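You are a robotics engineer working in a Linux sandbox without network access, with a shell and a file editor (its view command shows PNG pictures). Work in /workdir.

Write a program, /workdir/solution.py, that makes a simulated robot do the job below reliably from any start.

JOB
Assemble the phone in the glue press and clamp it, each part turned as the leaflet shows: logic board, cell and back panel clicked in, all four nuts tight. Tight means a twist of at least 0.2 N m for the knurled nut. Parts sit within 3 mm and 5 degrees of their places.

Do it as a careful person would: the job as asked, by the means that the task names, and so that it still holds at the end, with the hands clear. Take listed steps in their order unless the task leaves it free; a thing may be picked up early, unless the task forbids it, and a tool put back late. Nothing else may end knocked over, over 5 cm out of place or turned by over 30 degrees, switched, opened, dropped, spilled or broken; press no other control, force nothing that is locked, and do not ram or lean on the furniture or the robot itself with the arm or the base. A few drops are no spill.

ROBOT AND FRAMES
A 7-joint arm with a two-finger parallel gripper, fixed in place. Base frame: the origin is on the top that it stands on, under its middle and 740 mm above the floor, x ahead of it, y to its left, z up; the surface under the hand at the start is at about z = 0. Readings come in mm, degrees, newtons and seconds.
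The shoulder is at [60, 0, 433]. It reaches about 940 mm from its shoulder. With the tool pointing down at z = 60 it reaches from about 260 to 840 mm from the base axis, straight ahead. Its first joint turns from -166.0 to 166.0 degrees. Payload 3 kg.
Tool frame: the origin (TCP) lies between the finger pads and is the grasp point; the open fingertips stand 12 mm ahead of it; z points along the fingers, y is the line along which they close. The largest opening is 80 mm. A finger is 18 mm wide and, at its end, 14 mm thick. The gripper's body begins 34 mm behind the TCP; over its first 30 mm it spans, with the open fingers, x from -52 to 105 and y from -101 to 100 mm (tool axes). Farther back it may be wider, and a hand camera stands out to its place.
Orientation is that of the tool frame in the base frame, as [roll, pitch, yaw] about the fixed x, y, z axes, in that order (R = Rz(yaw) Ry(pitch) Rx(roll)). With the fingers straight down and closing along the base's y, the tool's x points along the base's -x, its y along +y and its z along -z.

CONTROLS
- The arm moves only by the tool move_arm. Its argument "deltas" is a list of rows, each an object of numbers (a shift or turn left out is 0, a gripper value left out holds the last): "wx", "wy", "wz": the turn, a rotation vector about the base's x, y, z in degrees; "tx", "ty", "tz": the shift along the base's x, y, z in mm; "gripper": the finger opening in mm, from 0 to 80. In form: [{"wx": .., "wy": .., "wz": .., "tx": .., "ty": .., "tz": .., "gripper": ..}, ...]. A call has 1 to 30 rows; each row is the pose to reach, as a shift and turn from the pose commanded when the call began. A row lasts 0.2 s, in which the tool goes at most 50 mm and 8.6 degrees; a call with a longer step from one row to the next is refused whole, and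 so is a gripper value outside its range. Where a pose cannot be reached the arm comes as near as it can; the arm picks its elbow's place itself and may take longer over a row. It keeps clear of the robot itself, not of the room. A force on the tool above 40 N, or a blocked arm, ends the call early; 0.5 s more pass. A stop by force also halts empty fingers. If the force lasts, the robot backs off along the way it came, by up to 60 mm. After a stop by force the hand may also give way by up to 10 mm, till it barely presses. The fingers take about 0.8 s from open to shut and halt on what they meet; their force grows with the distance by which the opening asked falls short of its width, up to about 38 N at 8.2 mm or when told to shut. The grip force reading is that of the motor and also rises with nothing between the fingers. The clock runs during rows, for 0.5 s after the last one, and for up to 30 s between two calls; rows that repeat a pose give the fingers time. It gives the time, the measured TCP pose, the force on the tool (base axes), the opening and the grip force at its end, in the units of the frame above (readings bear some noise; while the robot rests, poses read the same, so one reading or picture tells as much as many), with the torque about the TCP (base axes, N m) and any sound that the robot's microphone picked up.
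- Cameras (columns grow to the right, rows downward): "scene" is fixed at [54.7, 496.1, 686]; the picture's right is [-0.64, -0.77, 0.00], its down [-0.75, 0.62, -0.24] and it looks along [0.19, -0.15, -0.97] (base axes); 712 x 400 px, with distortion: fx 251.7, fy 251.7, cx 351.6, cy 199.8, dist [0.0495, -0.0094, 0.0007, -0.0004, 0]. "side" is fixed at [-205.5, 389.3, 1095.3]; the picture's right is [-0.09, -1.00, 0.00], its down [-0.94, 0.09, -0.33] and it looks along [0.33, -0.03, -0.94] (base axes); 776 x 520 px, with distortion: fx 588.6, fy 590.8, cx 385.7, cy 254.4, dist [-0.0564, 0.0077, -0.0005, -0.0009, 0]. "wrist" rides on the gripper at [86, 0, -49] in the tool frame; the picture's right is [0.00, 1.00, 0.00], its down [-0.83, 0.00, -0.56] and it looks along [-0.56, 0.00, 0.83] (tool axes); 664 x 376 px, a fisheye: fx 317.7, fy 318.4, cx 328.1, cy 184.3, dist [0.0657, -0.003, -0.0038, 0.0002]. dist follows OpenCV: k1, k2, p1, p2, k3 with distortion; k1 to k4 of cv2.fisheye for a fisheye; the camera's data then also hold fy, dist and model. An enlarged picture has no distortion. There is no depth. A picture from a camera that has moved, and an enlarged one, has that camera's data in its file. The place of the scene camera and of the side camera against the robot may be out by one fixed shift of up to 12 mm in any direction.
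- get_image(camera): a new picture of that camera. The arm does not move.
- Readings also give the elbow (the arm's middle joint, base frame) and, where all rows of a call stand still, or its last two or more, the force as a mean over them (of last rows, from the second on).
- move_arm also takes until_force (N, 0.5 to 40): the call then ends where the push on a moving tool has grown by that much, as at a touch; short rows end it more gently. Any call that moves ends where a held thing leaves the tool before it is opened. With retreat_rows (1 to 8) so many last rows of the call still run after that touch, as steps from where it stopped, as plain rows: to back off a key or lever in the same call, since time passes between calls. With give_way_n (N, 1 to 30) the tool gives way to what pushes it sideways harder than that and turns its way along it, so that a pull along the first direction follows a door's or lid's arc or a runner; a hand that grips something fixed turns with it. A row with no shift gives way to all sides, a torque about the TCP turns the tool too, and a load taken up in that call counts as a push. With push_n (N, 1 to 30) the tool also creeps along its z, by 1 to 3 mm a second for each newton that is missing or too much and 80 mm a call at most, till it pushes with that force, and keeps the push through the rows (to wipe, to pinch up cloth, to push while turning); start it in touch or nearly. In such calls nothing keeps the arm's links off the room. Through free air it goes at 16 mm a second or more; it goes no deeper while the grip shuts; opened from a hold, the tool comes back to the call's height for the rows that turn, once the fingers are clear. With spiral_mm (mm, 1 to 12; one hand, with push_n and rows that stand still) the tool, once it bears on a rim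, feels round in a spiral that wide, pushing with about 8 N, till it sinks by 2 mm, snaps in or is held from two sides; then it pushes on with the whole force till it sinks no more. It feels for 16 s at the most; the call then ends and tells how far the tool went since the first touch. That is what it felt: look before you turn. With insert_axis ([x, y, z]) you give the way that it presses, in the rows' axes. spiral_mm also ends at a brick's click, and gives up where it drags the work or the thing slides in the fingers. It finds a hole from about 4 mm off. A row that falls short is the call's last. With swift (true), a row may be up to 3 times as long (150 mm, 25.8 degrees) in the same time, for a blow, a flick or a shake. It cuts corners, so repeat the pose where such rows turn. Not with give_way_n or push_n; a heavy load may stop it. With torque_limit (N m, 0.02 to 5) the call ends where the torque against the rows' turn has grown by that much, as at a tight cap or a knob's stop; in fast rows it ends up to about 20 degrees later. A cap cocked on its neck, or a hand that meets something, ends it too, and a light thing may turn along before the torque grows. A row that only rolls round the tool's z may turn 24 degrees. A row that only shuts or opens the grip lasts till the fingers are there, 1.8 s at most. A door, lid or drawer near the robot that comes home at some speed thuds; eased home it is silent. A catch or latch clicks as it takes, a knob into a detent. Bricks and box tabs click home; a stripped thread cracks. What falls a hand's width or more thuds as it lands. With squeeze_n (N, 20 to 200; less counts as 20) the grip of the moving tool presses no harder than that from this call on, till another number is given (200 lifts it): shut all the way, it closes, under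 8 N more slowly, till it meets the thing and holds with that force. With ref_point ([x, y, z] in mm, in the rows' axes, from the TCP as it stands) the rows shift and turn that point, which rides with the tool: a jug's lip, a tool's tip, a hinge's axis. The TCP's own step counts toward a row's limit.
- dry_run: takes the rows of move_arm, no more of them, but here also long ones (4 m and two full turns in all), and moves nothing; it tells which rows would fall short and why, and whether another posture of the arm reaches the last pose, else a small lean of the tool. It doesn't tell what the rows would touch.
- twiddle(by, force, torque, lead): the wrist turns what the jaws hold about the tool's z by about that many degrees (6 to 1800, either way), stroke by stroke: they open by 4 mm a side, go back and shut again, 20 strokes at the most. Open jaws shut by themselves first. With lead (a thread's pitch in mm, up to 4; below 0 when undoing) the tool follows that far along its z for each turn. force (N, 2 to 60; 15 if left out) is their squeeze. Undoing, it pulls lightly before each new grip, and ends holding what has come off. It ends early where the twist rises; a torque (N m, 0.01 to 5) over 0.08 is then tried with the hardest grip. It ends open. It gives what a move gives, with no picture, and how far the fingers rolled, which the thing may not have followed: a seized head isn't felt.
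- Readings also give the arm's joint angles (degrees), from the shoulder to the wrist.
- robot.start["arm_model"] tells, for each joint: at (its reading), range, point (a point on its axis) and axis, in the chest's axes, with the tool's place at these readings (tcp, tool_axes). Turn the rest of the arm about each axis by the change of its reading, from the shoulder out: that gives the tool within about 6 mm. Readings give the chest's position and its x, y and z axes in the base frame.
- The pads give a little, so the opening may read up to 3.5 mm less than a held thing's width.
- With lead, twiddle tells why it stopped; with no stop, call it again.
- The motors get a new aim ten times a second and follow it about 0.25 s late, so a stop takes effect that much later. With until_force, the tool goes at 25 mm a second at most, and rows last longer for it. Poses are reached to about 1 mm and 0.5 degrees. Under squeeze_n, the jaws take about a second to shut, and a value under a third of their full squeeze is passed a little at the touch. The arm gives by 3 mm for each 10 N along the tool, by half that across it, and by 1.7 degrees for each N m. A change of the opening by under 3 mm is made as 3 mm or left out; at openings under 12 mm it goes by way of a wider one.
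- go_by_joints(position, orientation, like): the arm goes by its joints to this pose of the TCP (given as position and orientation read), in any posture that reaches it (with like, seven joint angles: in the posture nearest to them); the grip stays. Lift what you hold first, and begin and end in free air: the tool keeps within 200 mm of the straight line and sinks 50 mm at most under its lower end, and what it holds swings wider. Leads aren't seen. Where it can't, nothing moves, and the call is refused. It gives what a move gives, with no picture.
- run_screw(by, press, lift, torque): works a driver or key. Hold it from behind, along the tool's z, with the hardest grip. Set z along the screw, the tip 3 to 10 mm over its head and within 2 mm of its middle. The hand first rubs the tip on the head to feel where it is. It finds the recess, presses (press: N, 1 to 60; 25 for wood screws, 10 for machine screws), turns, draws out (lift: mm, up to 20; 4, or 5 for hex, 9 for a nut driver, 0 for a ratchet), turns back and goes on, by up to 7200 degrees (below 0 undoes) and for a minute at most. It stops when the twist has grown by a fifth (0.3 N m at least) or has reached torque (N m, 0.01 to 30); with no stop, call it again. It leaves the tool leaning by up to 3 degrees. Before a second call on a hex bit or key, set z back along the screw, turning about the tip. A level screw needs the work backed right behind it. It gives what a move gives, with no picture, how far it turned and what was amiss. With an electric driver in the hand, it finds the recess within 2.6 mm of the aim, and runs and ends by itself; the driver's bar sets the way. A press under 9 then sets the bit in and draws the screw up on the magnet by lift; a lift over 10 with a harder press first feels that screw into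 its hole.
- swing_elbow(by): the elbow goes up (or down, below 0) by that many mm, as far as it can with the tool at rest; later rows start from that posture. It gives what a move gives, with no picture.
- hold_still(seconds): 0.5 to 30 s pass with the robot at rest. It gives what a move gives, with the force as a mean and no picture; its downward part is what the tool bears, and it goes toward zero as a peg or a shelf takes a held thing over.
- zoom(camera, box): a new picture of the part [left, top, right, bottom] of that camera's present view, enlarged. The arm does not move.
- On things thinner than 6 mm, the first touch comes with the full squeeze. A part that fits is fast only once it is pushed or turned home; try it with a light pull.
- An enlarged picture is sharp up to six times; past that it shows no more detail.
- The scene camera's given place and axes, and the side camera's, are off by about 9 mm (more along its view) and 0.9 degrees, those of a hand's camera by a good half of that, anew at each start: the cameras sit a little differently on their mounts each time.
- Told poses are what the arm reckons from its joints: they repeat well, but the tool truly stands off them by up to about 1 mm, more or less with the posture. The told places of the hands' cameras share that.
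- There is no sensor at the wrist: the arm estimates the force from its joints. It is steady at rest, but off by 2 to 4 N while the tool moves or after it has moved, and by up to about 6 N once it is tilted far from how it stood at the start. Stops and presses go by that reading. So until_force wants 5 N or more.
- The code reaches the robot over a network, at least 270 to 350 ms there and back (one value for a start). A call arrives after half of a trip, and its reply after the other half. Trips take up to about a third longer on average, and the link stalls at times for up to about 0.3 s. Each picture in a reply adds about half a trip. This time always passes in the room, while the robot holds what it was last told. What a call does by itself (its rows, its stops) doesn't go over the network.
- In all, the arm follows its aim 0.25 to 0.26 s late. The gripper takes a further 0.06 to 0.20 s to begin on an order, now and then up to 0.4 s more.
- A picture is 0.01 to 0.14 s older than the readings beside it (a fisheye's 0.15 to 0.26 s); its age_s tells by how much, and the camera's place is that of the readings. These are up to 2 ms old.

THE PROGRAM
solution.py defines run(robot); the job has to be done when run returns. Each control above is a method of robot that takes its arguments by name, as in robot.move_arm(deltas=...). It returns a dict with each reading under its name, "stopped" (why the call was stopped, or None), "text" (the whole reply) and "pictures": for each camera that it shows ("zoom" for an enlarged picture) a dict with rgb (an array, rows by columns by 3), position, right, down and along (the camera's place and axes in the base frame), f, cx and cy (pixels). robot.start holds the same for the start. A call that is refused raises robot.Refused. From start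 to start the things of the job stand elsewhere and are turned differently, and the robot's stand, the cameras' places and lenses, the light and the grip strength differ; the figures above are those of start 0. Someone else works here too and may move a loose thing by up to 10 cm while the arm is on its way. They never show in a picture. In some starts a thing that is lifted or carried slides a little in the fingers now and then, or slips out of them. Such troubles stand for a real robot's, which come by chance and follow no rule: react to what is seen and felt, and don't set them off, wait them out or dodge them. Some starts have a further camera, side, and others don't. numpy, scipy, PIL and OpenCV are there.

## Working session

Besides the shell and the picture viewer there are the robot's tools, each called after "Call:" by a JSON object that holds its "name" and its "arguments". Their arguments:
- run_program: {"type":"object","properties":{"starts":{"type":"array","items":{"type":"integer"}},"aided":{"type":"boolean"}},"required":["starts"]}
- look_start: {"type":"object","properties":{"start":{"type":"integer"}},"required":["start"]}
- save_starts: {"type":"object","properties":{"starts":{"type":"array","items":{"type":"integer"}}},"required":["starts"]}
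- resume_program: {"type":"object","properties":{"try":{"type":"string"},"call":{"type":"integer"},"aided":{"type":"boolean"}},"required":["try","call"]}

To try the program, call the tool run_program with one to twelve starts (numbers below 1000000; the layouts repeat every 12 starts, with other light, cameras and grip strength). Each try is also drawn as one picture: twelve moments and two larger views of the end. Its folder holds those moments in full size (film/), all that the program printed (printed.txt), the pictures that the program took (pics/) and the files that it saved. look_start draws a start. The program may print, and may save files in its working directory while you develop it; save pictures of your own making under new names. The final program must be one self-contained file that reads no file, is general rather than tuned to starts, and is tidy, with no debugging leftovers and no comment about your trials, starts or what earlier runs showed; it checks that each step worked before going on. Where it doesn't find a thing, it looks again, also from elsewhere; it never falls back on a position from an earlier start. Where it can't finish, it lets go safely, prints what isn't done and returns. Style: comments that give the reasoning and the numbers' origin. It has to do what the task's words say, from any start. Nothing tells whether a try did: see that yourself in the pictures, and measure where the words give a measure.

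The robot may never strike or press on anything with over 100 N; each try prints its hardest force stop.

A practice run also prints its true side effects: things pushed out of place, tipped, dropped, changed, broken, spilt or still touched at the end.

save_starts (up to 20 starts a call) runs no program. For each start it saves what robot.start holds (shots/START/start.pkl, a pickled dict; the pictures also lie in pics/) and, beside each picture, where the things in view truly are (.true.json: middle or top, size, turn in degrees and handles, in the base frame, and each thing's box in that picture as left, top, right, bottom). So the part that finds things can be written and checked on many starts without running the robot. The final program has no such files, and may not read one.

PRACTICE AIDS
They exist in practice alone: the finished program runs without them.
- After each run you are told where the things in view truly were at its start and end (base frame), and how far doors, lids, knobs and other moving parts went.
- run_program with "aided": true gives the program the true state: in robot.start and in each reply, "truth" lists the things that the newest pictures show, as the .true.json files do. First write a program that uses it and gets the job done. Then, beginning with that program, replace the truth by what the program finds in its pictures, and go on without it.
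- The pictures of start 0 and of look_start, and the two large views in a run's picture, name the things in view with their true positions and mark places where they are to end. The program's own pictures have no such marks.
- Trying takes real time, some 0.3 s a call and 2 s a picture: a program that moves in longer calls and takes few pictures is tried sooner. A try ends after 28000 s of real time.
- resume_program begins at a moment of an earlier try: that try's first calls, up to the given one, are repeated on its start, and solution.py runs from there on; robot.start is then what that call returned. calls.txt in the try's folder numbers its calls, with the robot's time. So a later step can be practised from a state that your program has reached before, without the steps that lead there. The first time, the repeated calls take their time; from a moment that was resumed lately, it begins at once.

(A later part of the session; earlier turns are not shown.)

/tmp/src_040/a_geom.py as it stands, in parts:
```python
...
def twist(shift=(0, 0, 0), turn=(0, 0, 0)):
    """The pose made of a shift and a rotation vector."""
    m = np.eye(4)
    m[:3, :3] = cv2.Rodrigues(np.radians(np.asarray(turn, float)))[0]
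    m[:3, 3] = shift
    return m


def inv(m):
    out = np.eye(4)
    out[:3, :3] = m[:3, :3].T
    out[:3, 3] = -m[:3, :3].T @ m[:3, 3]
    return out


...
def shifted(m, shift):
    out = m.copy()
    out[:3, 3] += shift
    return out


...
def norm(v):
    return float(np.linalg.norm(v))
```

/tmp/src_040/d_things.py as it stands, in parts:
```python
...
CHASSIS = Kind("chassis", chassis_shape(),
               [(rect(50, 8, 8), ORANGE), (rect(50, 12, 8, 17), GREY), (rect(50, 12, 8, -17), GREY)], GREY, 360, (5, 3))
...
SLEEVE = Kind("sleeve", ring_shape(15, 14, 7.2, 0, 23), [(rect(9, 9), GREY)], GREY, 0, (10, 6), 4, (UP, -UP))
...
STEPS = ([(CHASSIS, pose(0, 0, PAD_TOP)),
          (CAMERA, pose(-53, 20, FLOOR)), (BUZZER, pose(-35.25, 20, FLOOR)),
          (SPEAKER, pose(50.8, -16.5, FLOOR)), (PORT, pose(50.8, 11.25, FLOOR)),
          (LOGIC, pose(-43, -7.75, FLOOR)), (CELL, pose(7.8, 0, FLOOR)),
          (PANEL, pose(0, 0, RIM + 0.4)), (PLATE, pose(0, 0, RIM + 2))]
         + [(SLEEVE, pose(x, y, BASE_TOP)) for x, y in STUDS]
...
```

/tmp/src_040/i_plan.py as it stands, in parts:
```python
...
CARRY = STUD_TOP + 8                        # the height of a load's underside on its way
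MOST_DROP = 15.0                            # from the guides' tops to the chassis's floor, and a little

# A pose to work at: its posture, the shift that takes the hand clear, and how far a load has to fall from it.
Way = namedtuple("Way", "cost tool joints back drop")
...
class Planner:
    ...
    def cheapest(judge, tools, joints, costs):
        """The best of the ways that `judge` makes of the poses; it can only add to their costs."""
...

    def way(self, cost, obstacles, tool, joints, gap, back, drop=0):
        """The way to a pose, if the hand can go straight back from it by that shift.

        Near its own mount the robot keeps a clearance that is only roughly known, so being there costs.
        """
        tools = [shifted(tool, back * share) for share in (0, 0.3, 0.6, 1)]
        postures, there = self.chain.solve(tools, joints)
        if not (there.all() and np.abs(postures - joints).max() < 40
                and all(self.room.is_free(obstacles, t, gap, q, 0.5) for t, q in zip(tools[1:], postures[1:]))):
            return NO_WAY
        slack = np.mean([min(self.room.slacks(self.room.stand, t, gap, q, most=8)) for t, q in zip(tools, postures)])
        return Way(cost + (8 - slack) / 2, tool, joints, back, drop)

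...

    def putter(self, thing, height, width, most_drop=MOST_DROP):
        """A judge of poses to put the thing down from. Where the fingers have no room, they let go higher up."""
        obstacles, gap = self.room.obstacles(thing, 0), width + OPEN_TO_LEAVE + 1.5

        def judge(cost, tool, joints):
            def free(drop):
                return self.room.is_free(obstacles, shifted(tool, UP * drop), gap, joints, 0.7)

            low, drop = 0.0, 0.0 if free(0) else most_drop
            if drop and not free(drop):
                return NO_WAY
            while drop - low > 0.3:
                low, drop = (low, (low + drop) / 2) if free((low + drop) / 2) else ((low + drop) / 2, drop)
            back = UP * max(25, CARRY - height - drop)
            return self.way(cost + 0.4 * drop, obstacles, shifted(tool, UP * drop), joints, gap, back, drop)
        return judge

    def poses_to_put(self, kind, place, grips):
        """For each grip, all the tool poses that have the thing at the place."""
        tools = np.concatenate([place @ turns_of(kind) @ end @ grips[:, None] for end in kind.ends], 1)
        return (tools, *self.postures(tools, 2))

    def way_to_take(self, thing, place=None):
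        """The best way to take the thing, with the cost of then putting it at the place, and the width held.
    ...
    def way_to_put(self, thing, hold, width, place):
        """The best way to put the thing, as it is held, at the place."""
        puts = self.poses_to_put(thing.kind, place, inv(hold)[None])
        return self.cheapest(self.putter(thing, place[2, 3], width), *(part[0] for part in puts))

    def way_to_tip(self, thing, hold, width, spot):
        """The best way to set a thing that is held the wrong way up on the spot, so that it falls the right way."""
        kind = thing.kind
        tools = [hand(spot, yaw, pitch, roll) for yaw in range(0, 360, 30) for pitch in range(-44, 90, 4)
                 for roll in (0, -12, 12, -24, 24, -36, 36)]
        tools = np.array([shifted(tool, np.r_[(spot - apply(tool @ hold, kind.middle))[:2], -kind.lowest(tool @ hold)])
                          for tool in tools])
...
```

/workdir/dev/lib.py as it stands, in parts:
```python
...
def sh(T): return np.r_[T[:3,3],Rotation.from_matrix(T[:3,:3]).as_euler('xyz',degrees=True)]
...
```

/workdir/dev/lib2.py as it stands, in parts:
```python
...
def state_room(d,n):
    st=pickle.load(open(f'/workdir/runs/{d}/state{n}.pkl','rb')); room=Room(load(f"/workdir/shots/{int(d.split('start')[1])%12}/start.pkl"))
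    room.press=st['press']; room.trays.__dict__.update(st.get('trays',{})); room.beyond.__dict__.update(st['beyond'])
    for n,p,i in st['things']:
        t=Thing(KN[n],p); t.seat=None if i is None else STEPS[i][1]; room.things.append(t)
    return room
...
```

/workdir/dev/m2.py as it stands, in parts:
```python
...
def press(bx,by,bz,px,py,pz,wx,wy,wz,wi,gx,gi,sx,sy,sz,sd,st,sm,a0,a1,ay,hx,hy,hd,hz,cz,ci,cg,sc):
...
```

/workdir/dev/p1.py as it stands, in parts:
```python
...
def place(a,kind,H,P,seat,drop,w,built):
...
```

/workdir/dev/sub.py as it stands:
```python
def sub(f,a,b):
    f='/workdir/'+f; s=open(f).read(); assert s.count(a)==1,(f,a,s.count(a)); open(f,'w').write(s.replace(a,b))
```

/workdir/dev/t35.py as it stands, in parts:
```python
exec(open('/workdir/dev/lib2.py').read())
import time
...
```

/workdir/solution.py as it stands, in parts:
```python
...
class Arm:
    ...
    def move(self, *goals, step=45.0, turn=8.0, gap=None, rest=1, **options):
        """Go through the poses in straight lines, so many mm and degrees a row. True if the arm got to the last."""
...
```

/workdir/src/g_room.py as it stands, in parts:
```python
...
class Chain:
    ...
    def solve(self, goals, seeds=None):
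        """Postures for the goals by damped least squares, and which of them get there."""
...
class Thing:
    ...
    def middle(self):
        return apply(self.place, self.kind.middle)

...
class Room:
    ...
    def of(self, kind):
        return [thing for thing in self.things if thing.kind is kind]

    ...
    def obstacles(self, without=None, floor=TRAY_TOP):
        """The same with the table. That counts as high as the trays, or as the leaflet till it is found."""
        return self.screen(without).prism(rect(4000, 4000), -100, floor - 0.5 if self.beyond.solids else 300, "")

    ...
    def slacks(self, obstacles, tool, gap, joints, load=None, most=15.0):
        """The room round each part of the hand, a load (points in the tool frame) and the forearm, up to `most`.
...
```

```bash
cd /workdir && cat > /tmp/t41.py <<'E'
exec(open('/workdir/dev/lib2.py').read())
room=state_room('041_start20',37); P=Planner(room)
seat=[s for k,s in STEPS if k is SLEEVE][0]; place=room.press@seat; print(place[:3,3])
thing=min(room.of(SLEEVE),key=lambda t:norm(t.middle[:2]-(497,-519)))
w,width=P.way_to_take(thing,place); hold=inv(w.tool)@thing.place; print(w.cost,sh(inv(hold)))
rng=np.random.default_rng(0)
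ob=room.obstacles(thing,0)
for i in range(8):
    h=hold@twist(rng.normal(0,.3,3)*(i>0),rng.normal(0,.3,3)*(i>0))
    b=P.way_to_put(thing,h,width,place)
    if b.tool is None: print(i,'NONE'); continue
    print(i,round(b.cost,1),b.drop,b.joints.round())
    if i==0:
        tools=[shifted(b.tool,b.back*s) for s in (0,.3,.6,1)]; Q,th=room.chain.solve(tools,b.joints)
        for t,q in zip(tools,Q): print('   ',q.round(),np.round(list(room.slacks(ob,t,width+5,q)),1))
        tools,J,C=P.poses_to_put(SLEEVE,place,inv(h)[None]); pt=P.putter(thing,place[2,3],width)
        for k in np.argsort(C[0])[:14]:
            if np.isfinite(C[0,k]): print(k,round(C[0,k],1),round(pt(C[0,k],tools[0,k],J[0,k]).cost,1),J[0,k].round(),np.round(list(room.slacks(ob,tools[0,k],width+5,J[0,k])),1))
E
python3 /tmp/t41.py; for r in 039_start92 033_start68; do n=$(grep -n "== done chassis" runs/$r/log.txt | cut -d: -f1); head -n $n runs/$r/log.txt | grep "way_to\|set_aside\|take \|hold" | cut -c1-170; done; grep -c "way_to_put -> NONE" runs/03[39]*/log.txt | grep -v ":0"
```

```text
[278.14 -62.38  11.97]
2.3081094576485124 [  -0.36   -0.01   26.14 -180.     -8.   -130.  ]
0 2.0 0.0 [-23.  37.   3. 168.  -3. -18.  22.]
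    [-23.  37.   3. 168.  -3. -18.  22.] [ 6.8  8.3  8.8 15.  15.  14.3]
    [-23.  32.   3. 171.  -4. -15.  23.] [ 6.8 15.  15.  15.  15.  14.3]
    [-21.  27.  -2. 172. -16. -12.  32.] [ 6.8 15.  15.  15.  15.  12.9]
    [-21.  21. -10. 172. -43.  -7.  52.] [15.  15.  15.  15.  15.  12.2]
2 1.9 inf [-17.  36.   1. 168.  -1. -17.   4.] [ 5.6  8.3  8.3 15.  15.  15. ]
3 1.9 inf [-14.  36.  -1. 168.   1. -17.  -6.] [ 3.5  9.6  9.7 15.  15.  15. ]
1 1.9 inf [-20.  36.   2. 168.  -2. -17.  13.] [ 6.7  8.3  8.3 15.  15.  15. ]
4 2.0 inf [-11.  37.  -2. 168.   2. -17. -15.] [ 1.6 11.7 11.2 15.  15.  15. ]
0 2.0 2.0 [-23.  37.   3. 168.  -3. -18.  22.] [ 6.8  8.3  8.8 15.  15.  14.3]
5 2.0 inf [ -8.  37.  -3. 169.   4. -18. -24.] [-1.8 11.7 11.4 15.  15.  13.9]
35 2.1 2.1 [-26.  37.   4. 169.  -5. -19.  32.] [ 6.8 11.7 11.4 15.  15.  11.9]
6 2.1 inf [ -6.  37.  -4. 169.   5. -19. -34.] [-1.9 11.7 11.2 15.  15.  11.3]
34 2.2 inf [-28.  38.   4. 169.  -6. -20.  41.] [ 6.7 11.7 11.5 15.  15.   8.6]
7 2.2 inf [ -4.  38.  -4. 169.   6. -20. -43.] [-2.2 11.7 11.5 15.  15.   7.9]
33 2.3 inf [-30.  38.   5. 169.  -6. -22.  50.] [ 5.6  9.2  9.2 15.  15.   4.9]
8 2.4 inf [ -1.  39.  -5. 169.   6. -22. -52.] [-2.5 11.7 11.4 15.  15.   4. ]
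32 2.7 inf [-32.  39.   7. 169.  -6. -24.  58.] [ 3.4 11.7 11.4 15.  15.   0.8]
9 2.8 inf [  1.  40.  -7. 169.   5. -24. -60.] [-2.1 11.7 11.2 15.  15.  -0.2]
1 NONE
2 2.0 0.0 [-24.  37.   3. 169.  -4. -18.  22.]
3 1.9 0.0 [-17.  36.   0. 168.  -1. -16.   4.]
4 NONE
5 1.9 0.0 [-20.  36.   2. 168.  -2. -17.  13.]
6 1.9 0.0 [-17.  36.   1. 168.  -1. -16.   4.]
7 NONE
  36     58 take chassis
  36     58  way_to_take -> NONE w 0  [9s]
  36     58  way_to_take -> cost 0.5 lean 0 drop 0.0 q [ 21  38   0 156   0 -14 -79] w 58.00 [ -0.  -1.  15. 180.   0.   0.] 
  47    110  way_to_put -> NONE 
  47    110 set_aside
  47    110  way_to_put -> cost 0.0 lean 0 drop 0.0 q [ 20  38   0 156   0 -14 -79] 
  47    110  way_to_take -> NONE w 0  [9s]
  47    110  way_to_put -> cost 0.0 lean 0 drop 0.0 q [  28   46    0  127    0    7 -121] 
  47    110  way_to_take -> NONE w 0  [8s]
  47    110  way_to_put -> cost 0.0 lean 0 drop 0.0 q [  28   46    0  127    0    7 -165] 
  47    110  way_to_take -> cost 11.5 lean 16 drop 0.0 q [ 26  52   0 105   5  39   8] w 58.00 [ 54.   1.  17. 180. -16. 180.] [4s]
  55    150 take chassis
  55    150  way_to_take -> cost 11.1 lean 16 drop 0.0 q [ 26  52   0 105   5  38   8] w 58.00 [ 54.   1.  17. 180. -16. 180.] 
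  60    163  way_to_take -> NONE w 0  [5s]
  60    163  way_to_take -> cost 0.5 lean 0 drop 0.0 q [ 28  46   0 127   0   7  14] w 58.00 [  0.   1.  15. 180.   0. 180.] 
  68    183  way_to_put -> NONE 
  68    183 set_aside
  68    183  way_to_put -> cost 0.0 lean 0 drop 0.0 q [ 30  46   0 125   1   8  59] 
  68    183  way_to_take -> cost 10.8 lean 16 drop 0.0 q [ 22  50   1 112  24  30  31] w 58.00 [ 54.   1.  17. 180. -16. 180.] [5s]
  76    206 take chassis
  76    206  way_to_take -> cost 10.8 lean 16 drop 0.0 q [ 22  50   1 112  24  30  31] w 58.00 [ 54.   1.  17. 180. -16. 180.] [5s]
  86    227  way_to_put -> cost 8.2 lean 16 drop 13.1 q [-41  36   7 154  92   9 -38] 
  91    235  measure_hold -> True [91] [-1.09 -0.27  0.06  0.08  0.2   0.33] sup[0.51, 0.47, 0.57]/9 sure 0.00
 107    262 way_to_touch -> cost 5.4 lean 16 drop 0.0 q [ -30   36    0  169    0   -9 -180] [  -0.7   -2.6   34.  -180.    16.    60. ] 
  54     99 take chassis
  54     99  way_to_take -> NONE w 0  [5s]
  54     99  way_to_take -> cost 0.5 lean 0 drop 0.0 q [ 21  38   0 156   0 -15 -78] w 58.00 [ -0.  -1.  15. 180.   0.   0.] 
  65    150  way_to_put -> NONE 
  65    150 set_aside
  65    150  way_to_put -> cost 0.0 lean 0 drop 0.0 q [ 20  38   0 156   0 -15 -79] 
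  65    150  way_to_take -> NONE w 0  [4s]
  65    150  way_to_put -> cost 0.0 lean 0 drop 0.0 q [  28   46    0  127    0    7 -120] 
  65    150  way_to_take -> NONE w 0  [5s]
  65    150  way_to_put -> cost 0.0 lean 0 drop 0.0 q [  28   46    0  127   -1    7 -165] 
  65    150  way_to_take -> cost 11.5 lean 16 drop 0.0 q [ 26  52   0 105   5  38   8] w 58.00 [ 54.   1.  17. 180. -16. 180.] 
  73    180 take chassis
  73    180  way_to_take -> NONE w 0  
  73    180  way_to_take -> cost 0.5 lean 0 drop 0.0 q [ 28  46   0 127   1   7  14] w 58.00 [  0.   1.  15. 180.   0. 180.] 
  84    205  way_to_put -> NONE 
  84    205 set_aside
  84    205  way_to_put -> cost 0.0 lean 0 drop 0.0 q [ 30  47   0 125   1   8  59] 
  84    205  way_to_take -> cost 10.8 lean 16 drop 0.0 q [ 22  50   1 112  24  30  31] w 58.00 [ 54.   1.  17. 180. -16. 180.] 
  92    226 take chassis
  92    226  way_to_take -> cost 10.9 lean 16 drop 0.0 q [ 22  50   1 112  24  30  31] w 58.00 [ 54.   1.  17. 180. -16. 180.] 
 102    244  way_to_put -> cost 8.4 lean 16 drop 13.6 q [-42  36   8 154  92   8 -38] 
 107    251  measure_hold -> True [107] [ 0.07  0.89 -3.63 -0.16 -3.25  0.01] sup[0.97]/1 sure 0.00
 107    251  way_to_put -> cost 7.9 lean 19 drop 13.4 q [-42  35   5 155  82  12 -30] 
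 109    253  measure_hold -> True [109] [ 0.06 -0.24  0.06  0.13  0.05 -0.01] sup[0.98]/1 sure 0.00
 116    263 way_to_touch -> cost 5.4 lean 16 drop 0.0 q [ -30   36    0  169    0   -9 -180] [  -0.7   -2.6   34.  -180.    16.    60. ] 
runs/033_start68/log.txt:4
runs/039_start92/log.txt:2
runs/039_start95/log.txt:1
```

```bash
cd /workdir && python3 - <<'E'
exec(open('dev/sub.py').read())
sub('src/i_plan.py','''    def way(self, cost, obstacles, tool, joints, gap, back, drop=0):
        """The way to a pose, if the hand can go straight back from it by that shift.
''','''    def way(self, cost, obstacles, tool, joints, gap, back, drop=0, swing=MOST_SWING):
        """The way to a pose, if the hand can go straight back from it by that shift, with no joint swinging far.
''')
sub('src/i_plan.py','''np.abs(postures - joints).max() < 40
''','''np.abs(postures - joints).max() < swing
''')
sub('src/i_plan.py','''MOST_DROP = 15.0                            # from the guides' tops to the chassis's floor, and a little
''','''MOST_DROP = 15.0                            # from the guides' tops to the chassis's floor, and a little
MOST_SWING = 40.0                           # a joint turns more on a short lift only if another is at its end
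''')
sub('src/i_plan.py','''    def putter(self, thing, height, width, most_drop=MOST_DROP):''','''    def putter(self, thing, height, width, most_drop=MOST_DROP, swing=MOST_SWING):''')
sub('src/i_plan.py','''joints, gap, back, drop)
        return judge''','''joints, gap, back, drop, swing)
        return judge''')
sub('src/i_plan.py','''        """The best way to put the thing, as it is held, at the place."""
        puts = self.poses_to_put(thing.kind, place, inv(hold)[None])
        return self.cheapest(self.putter(thing, place[2, 3], width), *(part[0] for part in puts))
''','''        """The best way to put the thing, as it is held, at the place.

        The hold is never quite the planned one, so a way that was only just open is allowed a little more swing.
        """
        puts = [part[0] for part in self.poses_to_put(thing.kind, place, inv(hold)[None])]
        way = self.cheapest(self.putter(thing, place[2, 3], width), *puts)
        if way.tool is None:
            way = self.cheapest(self.putter(thing, place[2, 3], width, swing=MOST_SWING + 8), *puts)
        return way
''')
E
python3 dev/build.py && python3 dev/names.py | grep -v odd; sed -i 's/range(8)/range(16)/; s/if i==0:/if i==-1:/' /tmp/t41.py; python3 /tmp/t41.py; cat > /tmp/t42.py <<'E'
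exec(open('/workdir/dev/lib2.py').read())
room=state_room('039_start92',36); P=Planner(room)
thing=room.of(CHASSIS)[0]; w,width=P.way_to_take(thing); print(P.way_to_put(thing,inv(w.tool)@thing.place,width,room.press@STEPS[0][1]).cost)
E
python3 /tmp/t42.py
```

```text
undefined set()
unused []
long [] 2452
[278.14 -62.38  11.97]
2.3081094576485124 [  -0.36   -0.01   26.14 -180.     -8.   -130.  ]
0 2.0 0.0 [-23.  37.   3. 168.  -3. -18.  22.]
1 1.9 0.0 [-15.  36.  -0. 169.   0. -17.  -6.]
2 2.0 0.0 [-24.  37.   3. 169.  -4. -18.  22.]
3 1.9 0.0 [-17.  36.   0. 168.  -1. -16.   4.]
4 1.9 0.0 [-15.  36.  -0. 168.   1. -17.  -6.]
5 1.9 0.0 [-20.  36.   2. 168.  -2. -17.  13.]
6 1.9 0.0 [-17.  36.   1. 168.  -1. -16.   4.]
7 1.9 0.0 [-17.  37.   0. 169.  -0. -17.   4.]
8 1.9 0.0 [-15.  37.  -1. 169.   1. -17.  -6.]
9 1.9 0.0 [-18.  36.   1. 168.  -1. -16.   3.]
10 2.0 0.0 [-23.  37.   3. 168.  -3. -18.  22.]
11 1.9 0.0 [-18.  37.   1. 169.  -1. -18.   4.]
12 2.0 0.0 [-24.  37.   3. 169.  -4. -18.  22.]
13 1.9 0.0 [-14.  36.  -1. 168.   1. -17.  -6.]
14 1.9 0.0 [-17.  36.   1. 168.  -1. -16.   4.]
15 1.9 0.0 [-17.  36.   1. 169.  -1. -17.   4.]
inf
```

```bash
cd /workdir && grep -n -i "trial\|layout\|earlier\|debug\|todo\|practice\|truth\|print(" solution.py; grep -n -i "#.*\bstarts\?\b\|\"\"\".*\bstarts\?\b\|#.*\bruns\?\b" solution.py; diff <(cat /tmp/src_040/*.py) <(cat src/*.py); rm -rf /tmp/src_042; cp -r src /tmp/src_042; df -h /workdir | tail -1
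```

```text
2421:                    print(f"{name}: {trouble}")
2446:        print(trouble)
2450:        print(trouble)
2451:    print("Not done: " + ", ".join(step[0] for step in job.to_do) if job.to_do else "Done.")
114:        self.edges = []     # start, end, the two faces' normals, 1 if seen only as an outline
317:    """From `start`, find the edges within each reach in turn, and move the shape onto them by least squares."""
453:    """A ring with chamfered rims, by the diameters of its wall, its flat ends and its bore. The bore starts at 0."""
1684:        # The lanes between the press and the trays run along the press's axes, or nearly.
1713:        """The best stroke for turning a nut clockwise: the way to its start, and the poses along it."""
1726:                # A stroke is under half a turn, for a row's turn counts from the call's start.
1796:        """Find the press, the leaflet and all the parts. The start's pictures only tell where to look first."""
1863:                # It may lie just beyond the search's reach. Or its edges run along known ones: then a clean fit counts.
2441:        # The leaflet is 270 mm high, and the hand may start beside it.
1148c1148,1151
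<         """A cost for postures near a joint's end, with the elbow swung aside or with the wrist turned over."""
---
>         """A cost for postures near a joint's end, with the elbow swung aside or with the wrist turned over.
> 
>         If the hand is then also folded in toward the forearm, go_by_joints seldom finds a way there.
>         """
1151c1154,1155
<         return 4 * ends + np.abs(joints[..., 2]) / 30 + 3 * (np.abs(joints[..., 4]) > 100)
---
>         turned_over, folded = np.abs(joints[..., 4]) > 100, joints[..., 5] < 0
>         return 4 * ends + np.abs(joints[..., 2]) / 30 + turned_over * (3 + 6 * folded)
1355c1359
<                     and not any(np.allclose(np.r_[a, b], leg, atol=1) for leg in refused)
---
>                     and not any(np.allclose(np.r_[a, b], leg, atol=12) for leg in refused)
1359c1363
<         for _ in range(5):
---
>         for _ in range(3):      # after a refusal, by a leg that differs clearly from it
1427a1432
> MOST_SWING = 40.0                           # a joint turns more on a short lift only if another is at its end
1525,1526c1530,1531
<     def way(self, cost, obstacles, tool, joints, gap, back, drop=0):
<         """The way to a pose, if the hand can go straight back from it by that shift.
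---
>     def way(self, cost, obstacles, tool, joints, gap, back, drop=0, swing=MOST_SWING):
>         """The way to a pose, if the hand can go straight back from it by that shift, with no joint swinging far.
1532c1537
<         if not (there.all() and np.abs(postures - joints).max() < 40
---
>         if not (there.all() and np.abs(postures - joints).max() < swing
1559c1564
<     def putter(self, thing, height, width, most_drop=MOST_DROP):
---
>     def putter(self, thing, height, width, most_drop=MOST_DROP, swing=MOST_SWING):
1573c1578
<             return self.way(cost + 0.4 * drop, obstacles, shifted(tool, UP * drop), joints, gap, back, drop)
---
>             return self.way(cost + 0.4 * drop, obstacles, shifted(tool, UP * drop), joints, gap, back, drop, swing)
1611,1613c1616,1624
<         """The best way to put the thing, as it is held, at the place."""
<         puts = self.poses_to_put(thing.kind, place, inv(hold)[None])
<         return self.cheapest(self.putter(thing, place[2, 3], width), *(part[0] for part in puts))
---
>         """The best way to put the thing, as it is held, at the place.
> 
>         The hold is never quite the planned one, so a way that was only just open is allowed a little more swing.
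>         """
>         puts = [part[0] for part in self.poses_to_put(thing.kind, place, inv(hold)[None])]
>         way = self.cheapest(self.putter(thing, place[2, 3], width), *puts)
>         if way.tool is None:
>             way = self.cheapest(self.putter(thing, place[2, 3], width, swing=MOST_SWING + 8), *puts)
>         return way
1991a2003,2008
>     def approach(self, way):
>         """Travel to the pose from which the hand goes straight in. False if no route leads there."""
>         self.latest = way
>         goal = shifted(way.tool, way.back)
>         return self.pilot.travel(goal, self.room.chain.solve([goal], way.joints)[0][0])
> 
1995,1997c2012
<         self.latest = way
<         goal = shifted(way.tool, way.back)
<         if not self.pilot.travel(goal, self.room.chain.solve([goal], way.joints)[0][0]):
---
>         if not self.approach(way):
2105c2120
<         views, jams = [], 0
---
>         views, jams, dead_ends = [], 0, 0
2109c2124
<             if way.tool is None:
---
>             if way.tool is None or dead_ends == 2:
2114c2129,2132
<             self.hover(way)
---
>             if not self.approach(way):
>                 self.planner.failed.append(way.tool)
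>                 dead_ends += 1
>                 continue
/dev/vda        252G   21G   61G  26% /
```

```bash
cd /workdir && python3 - <<'E'
exec(open('dev/sub.py').read())
sub('src/g_room.py','''        If the hand is then also folded in toward the forearm, go_by_joints seldom finds a way there.
''','''        Turned over and folded in as well, the hand comes close to the forearm, and the robot may refuse the move.
''')
E
python3 dev/build.py && python3 dev/names.py | grep -v odd; rm -rf /tmp/src_042; cp -r src /tmp/src_042; md5sum solution.py
```

```text
undefined set()
unused []
long [] 2452
5241d30eef060a9fc0629494ef478d6f  solution.py
```

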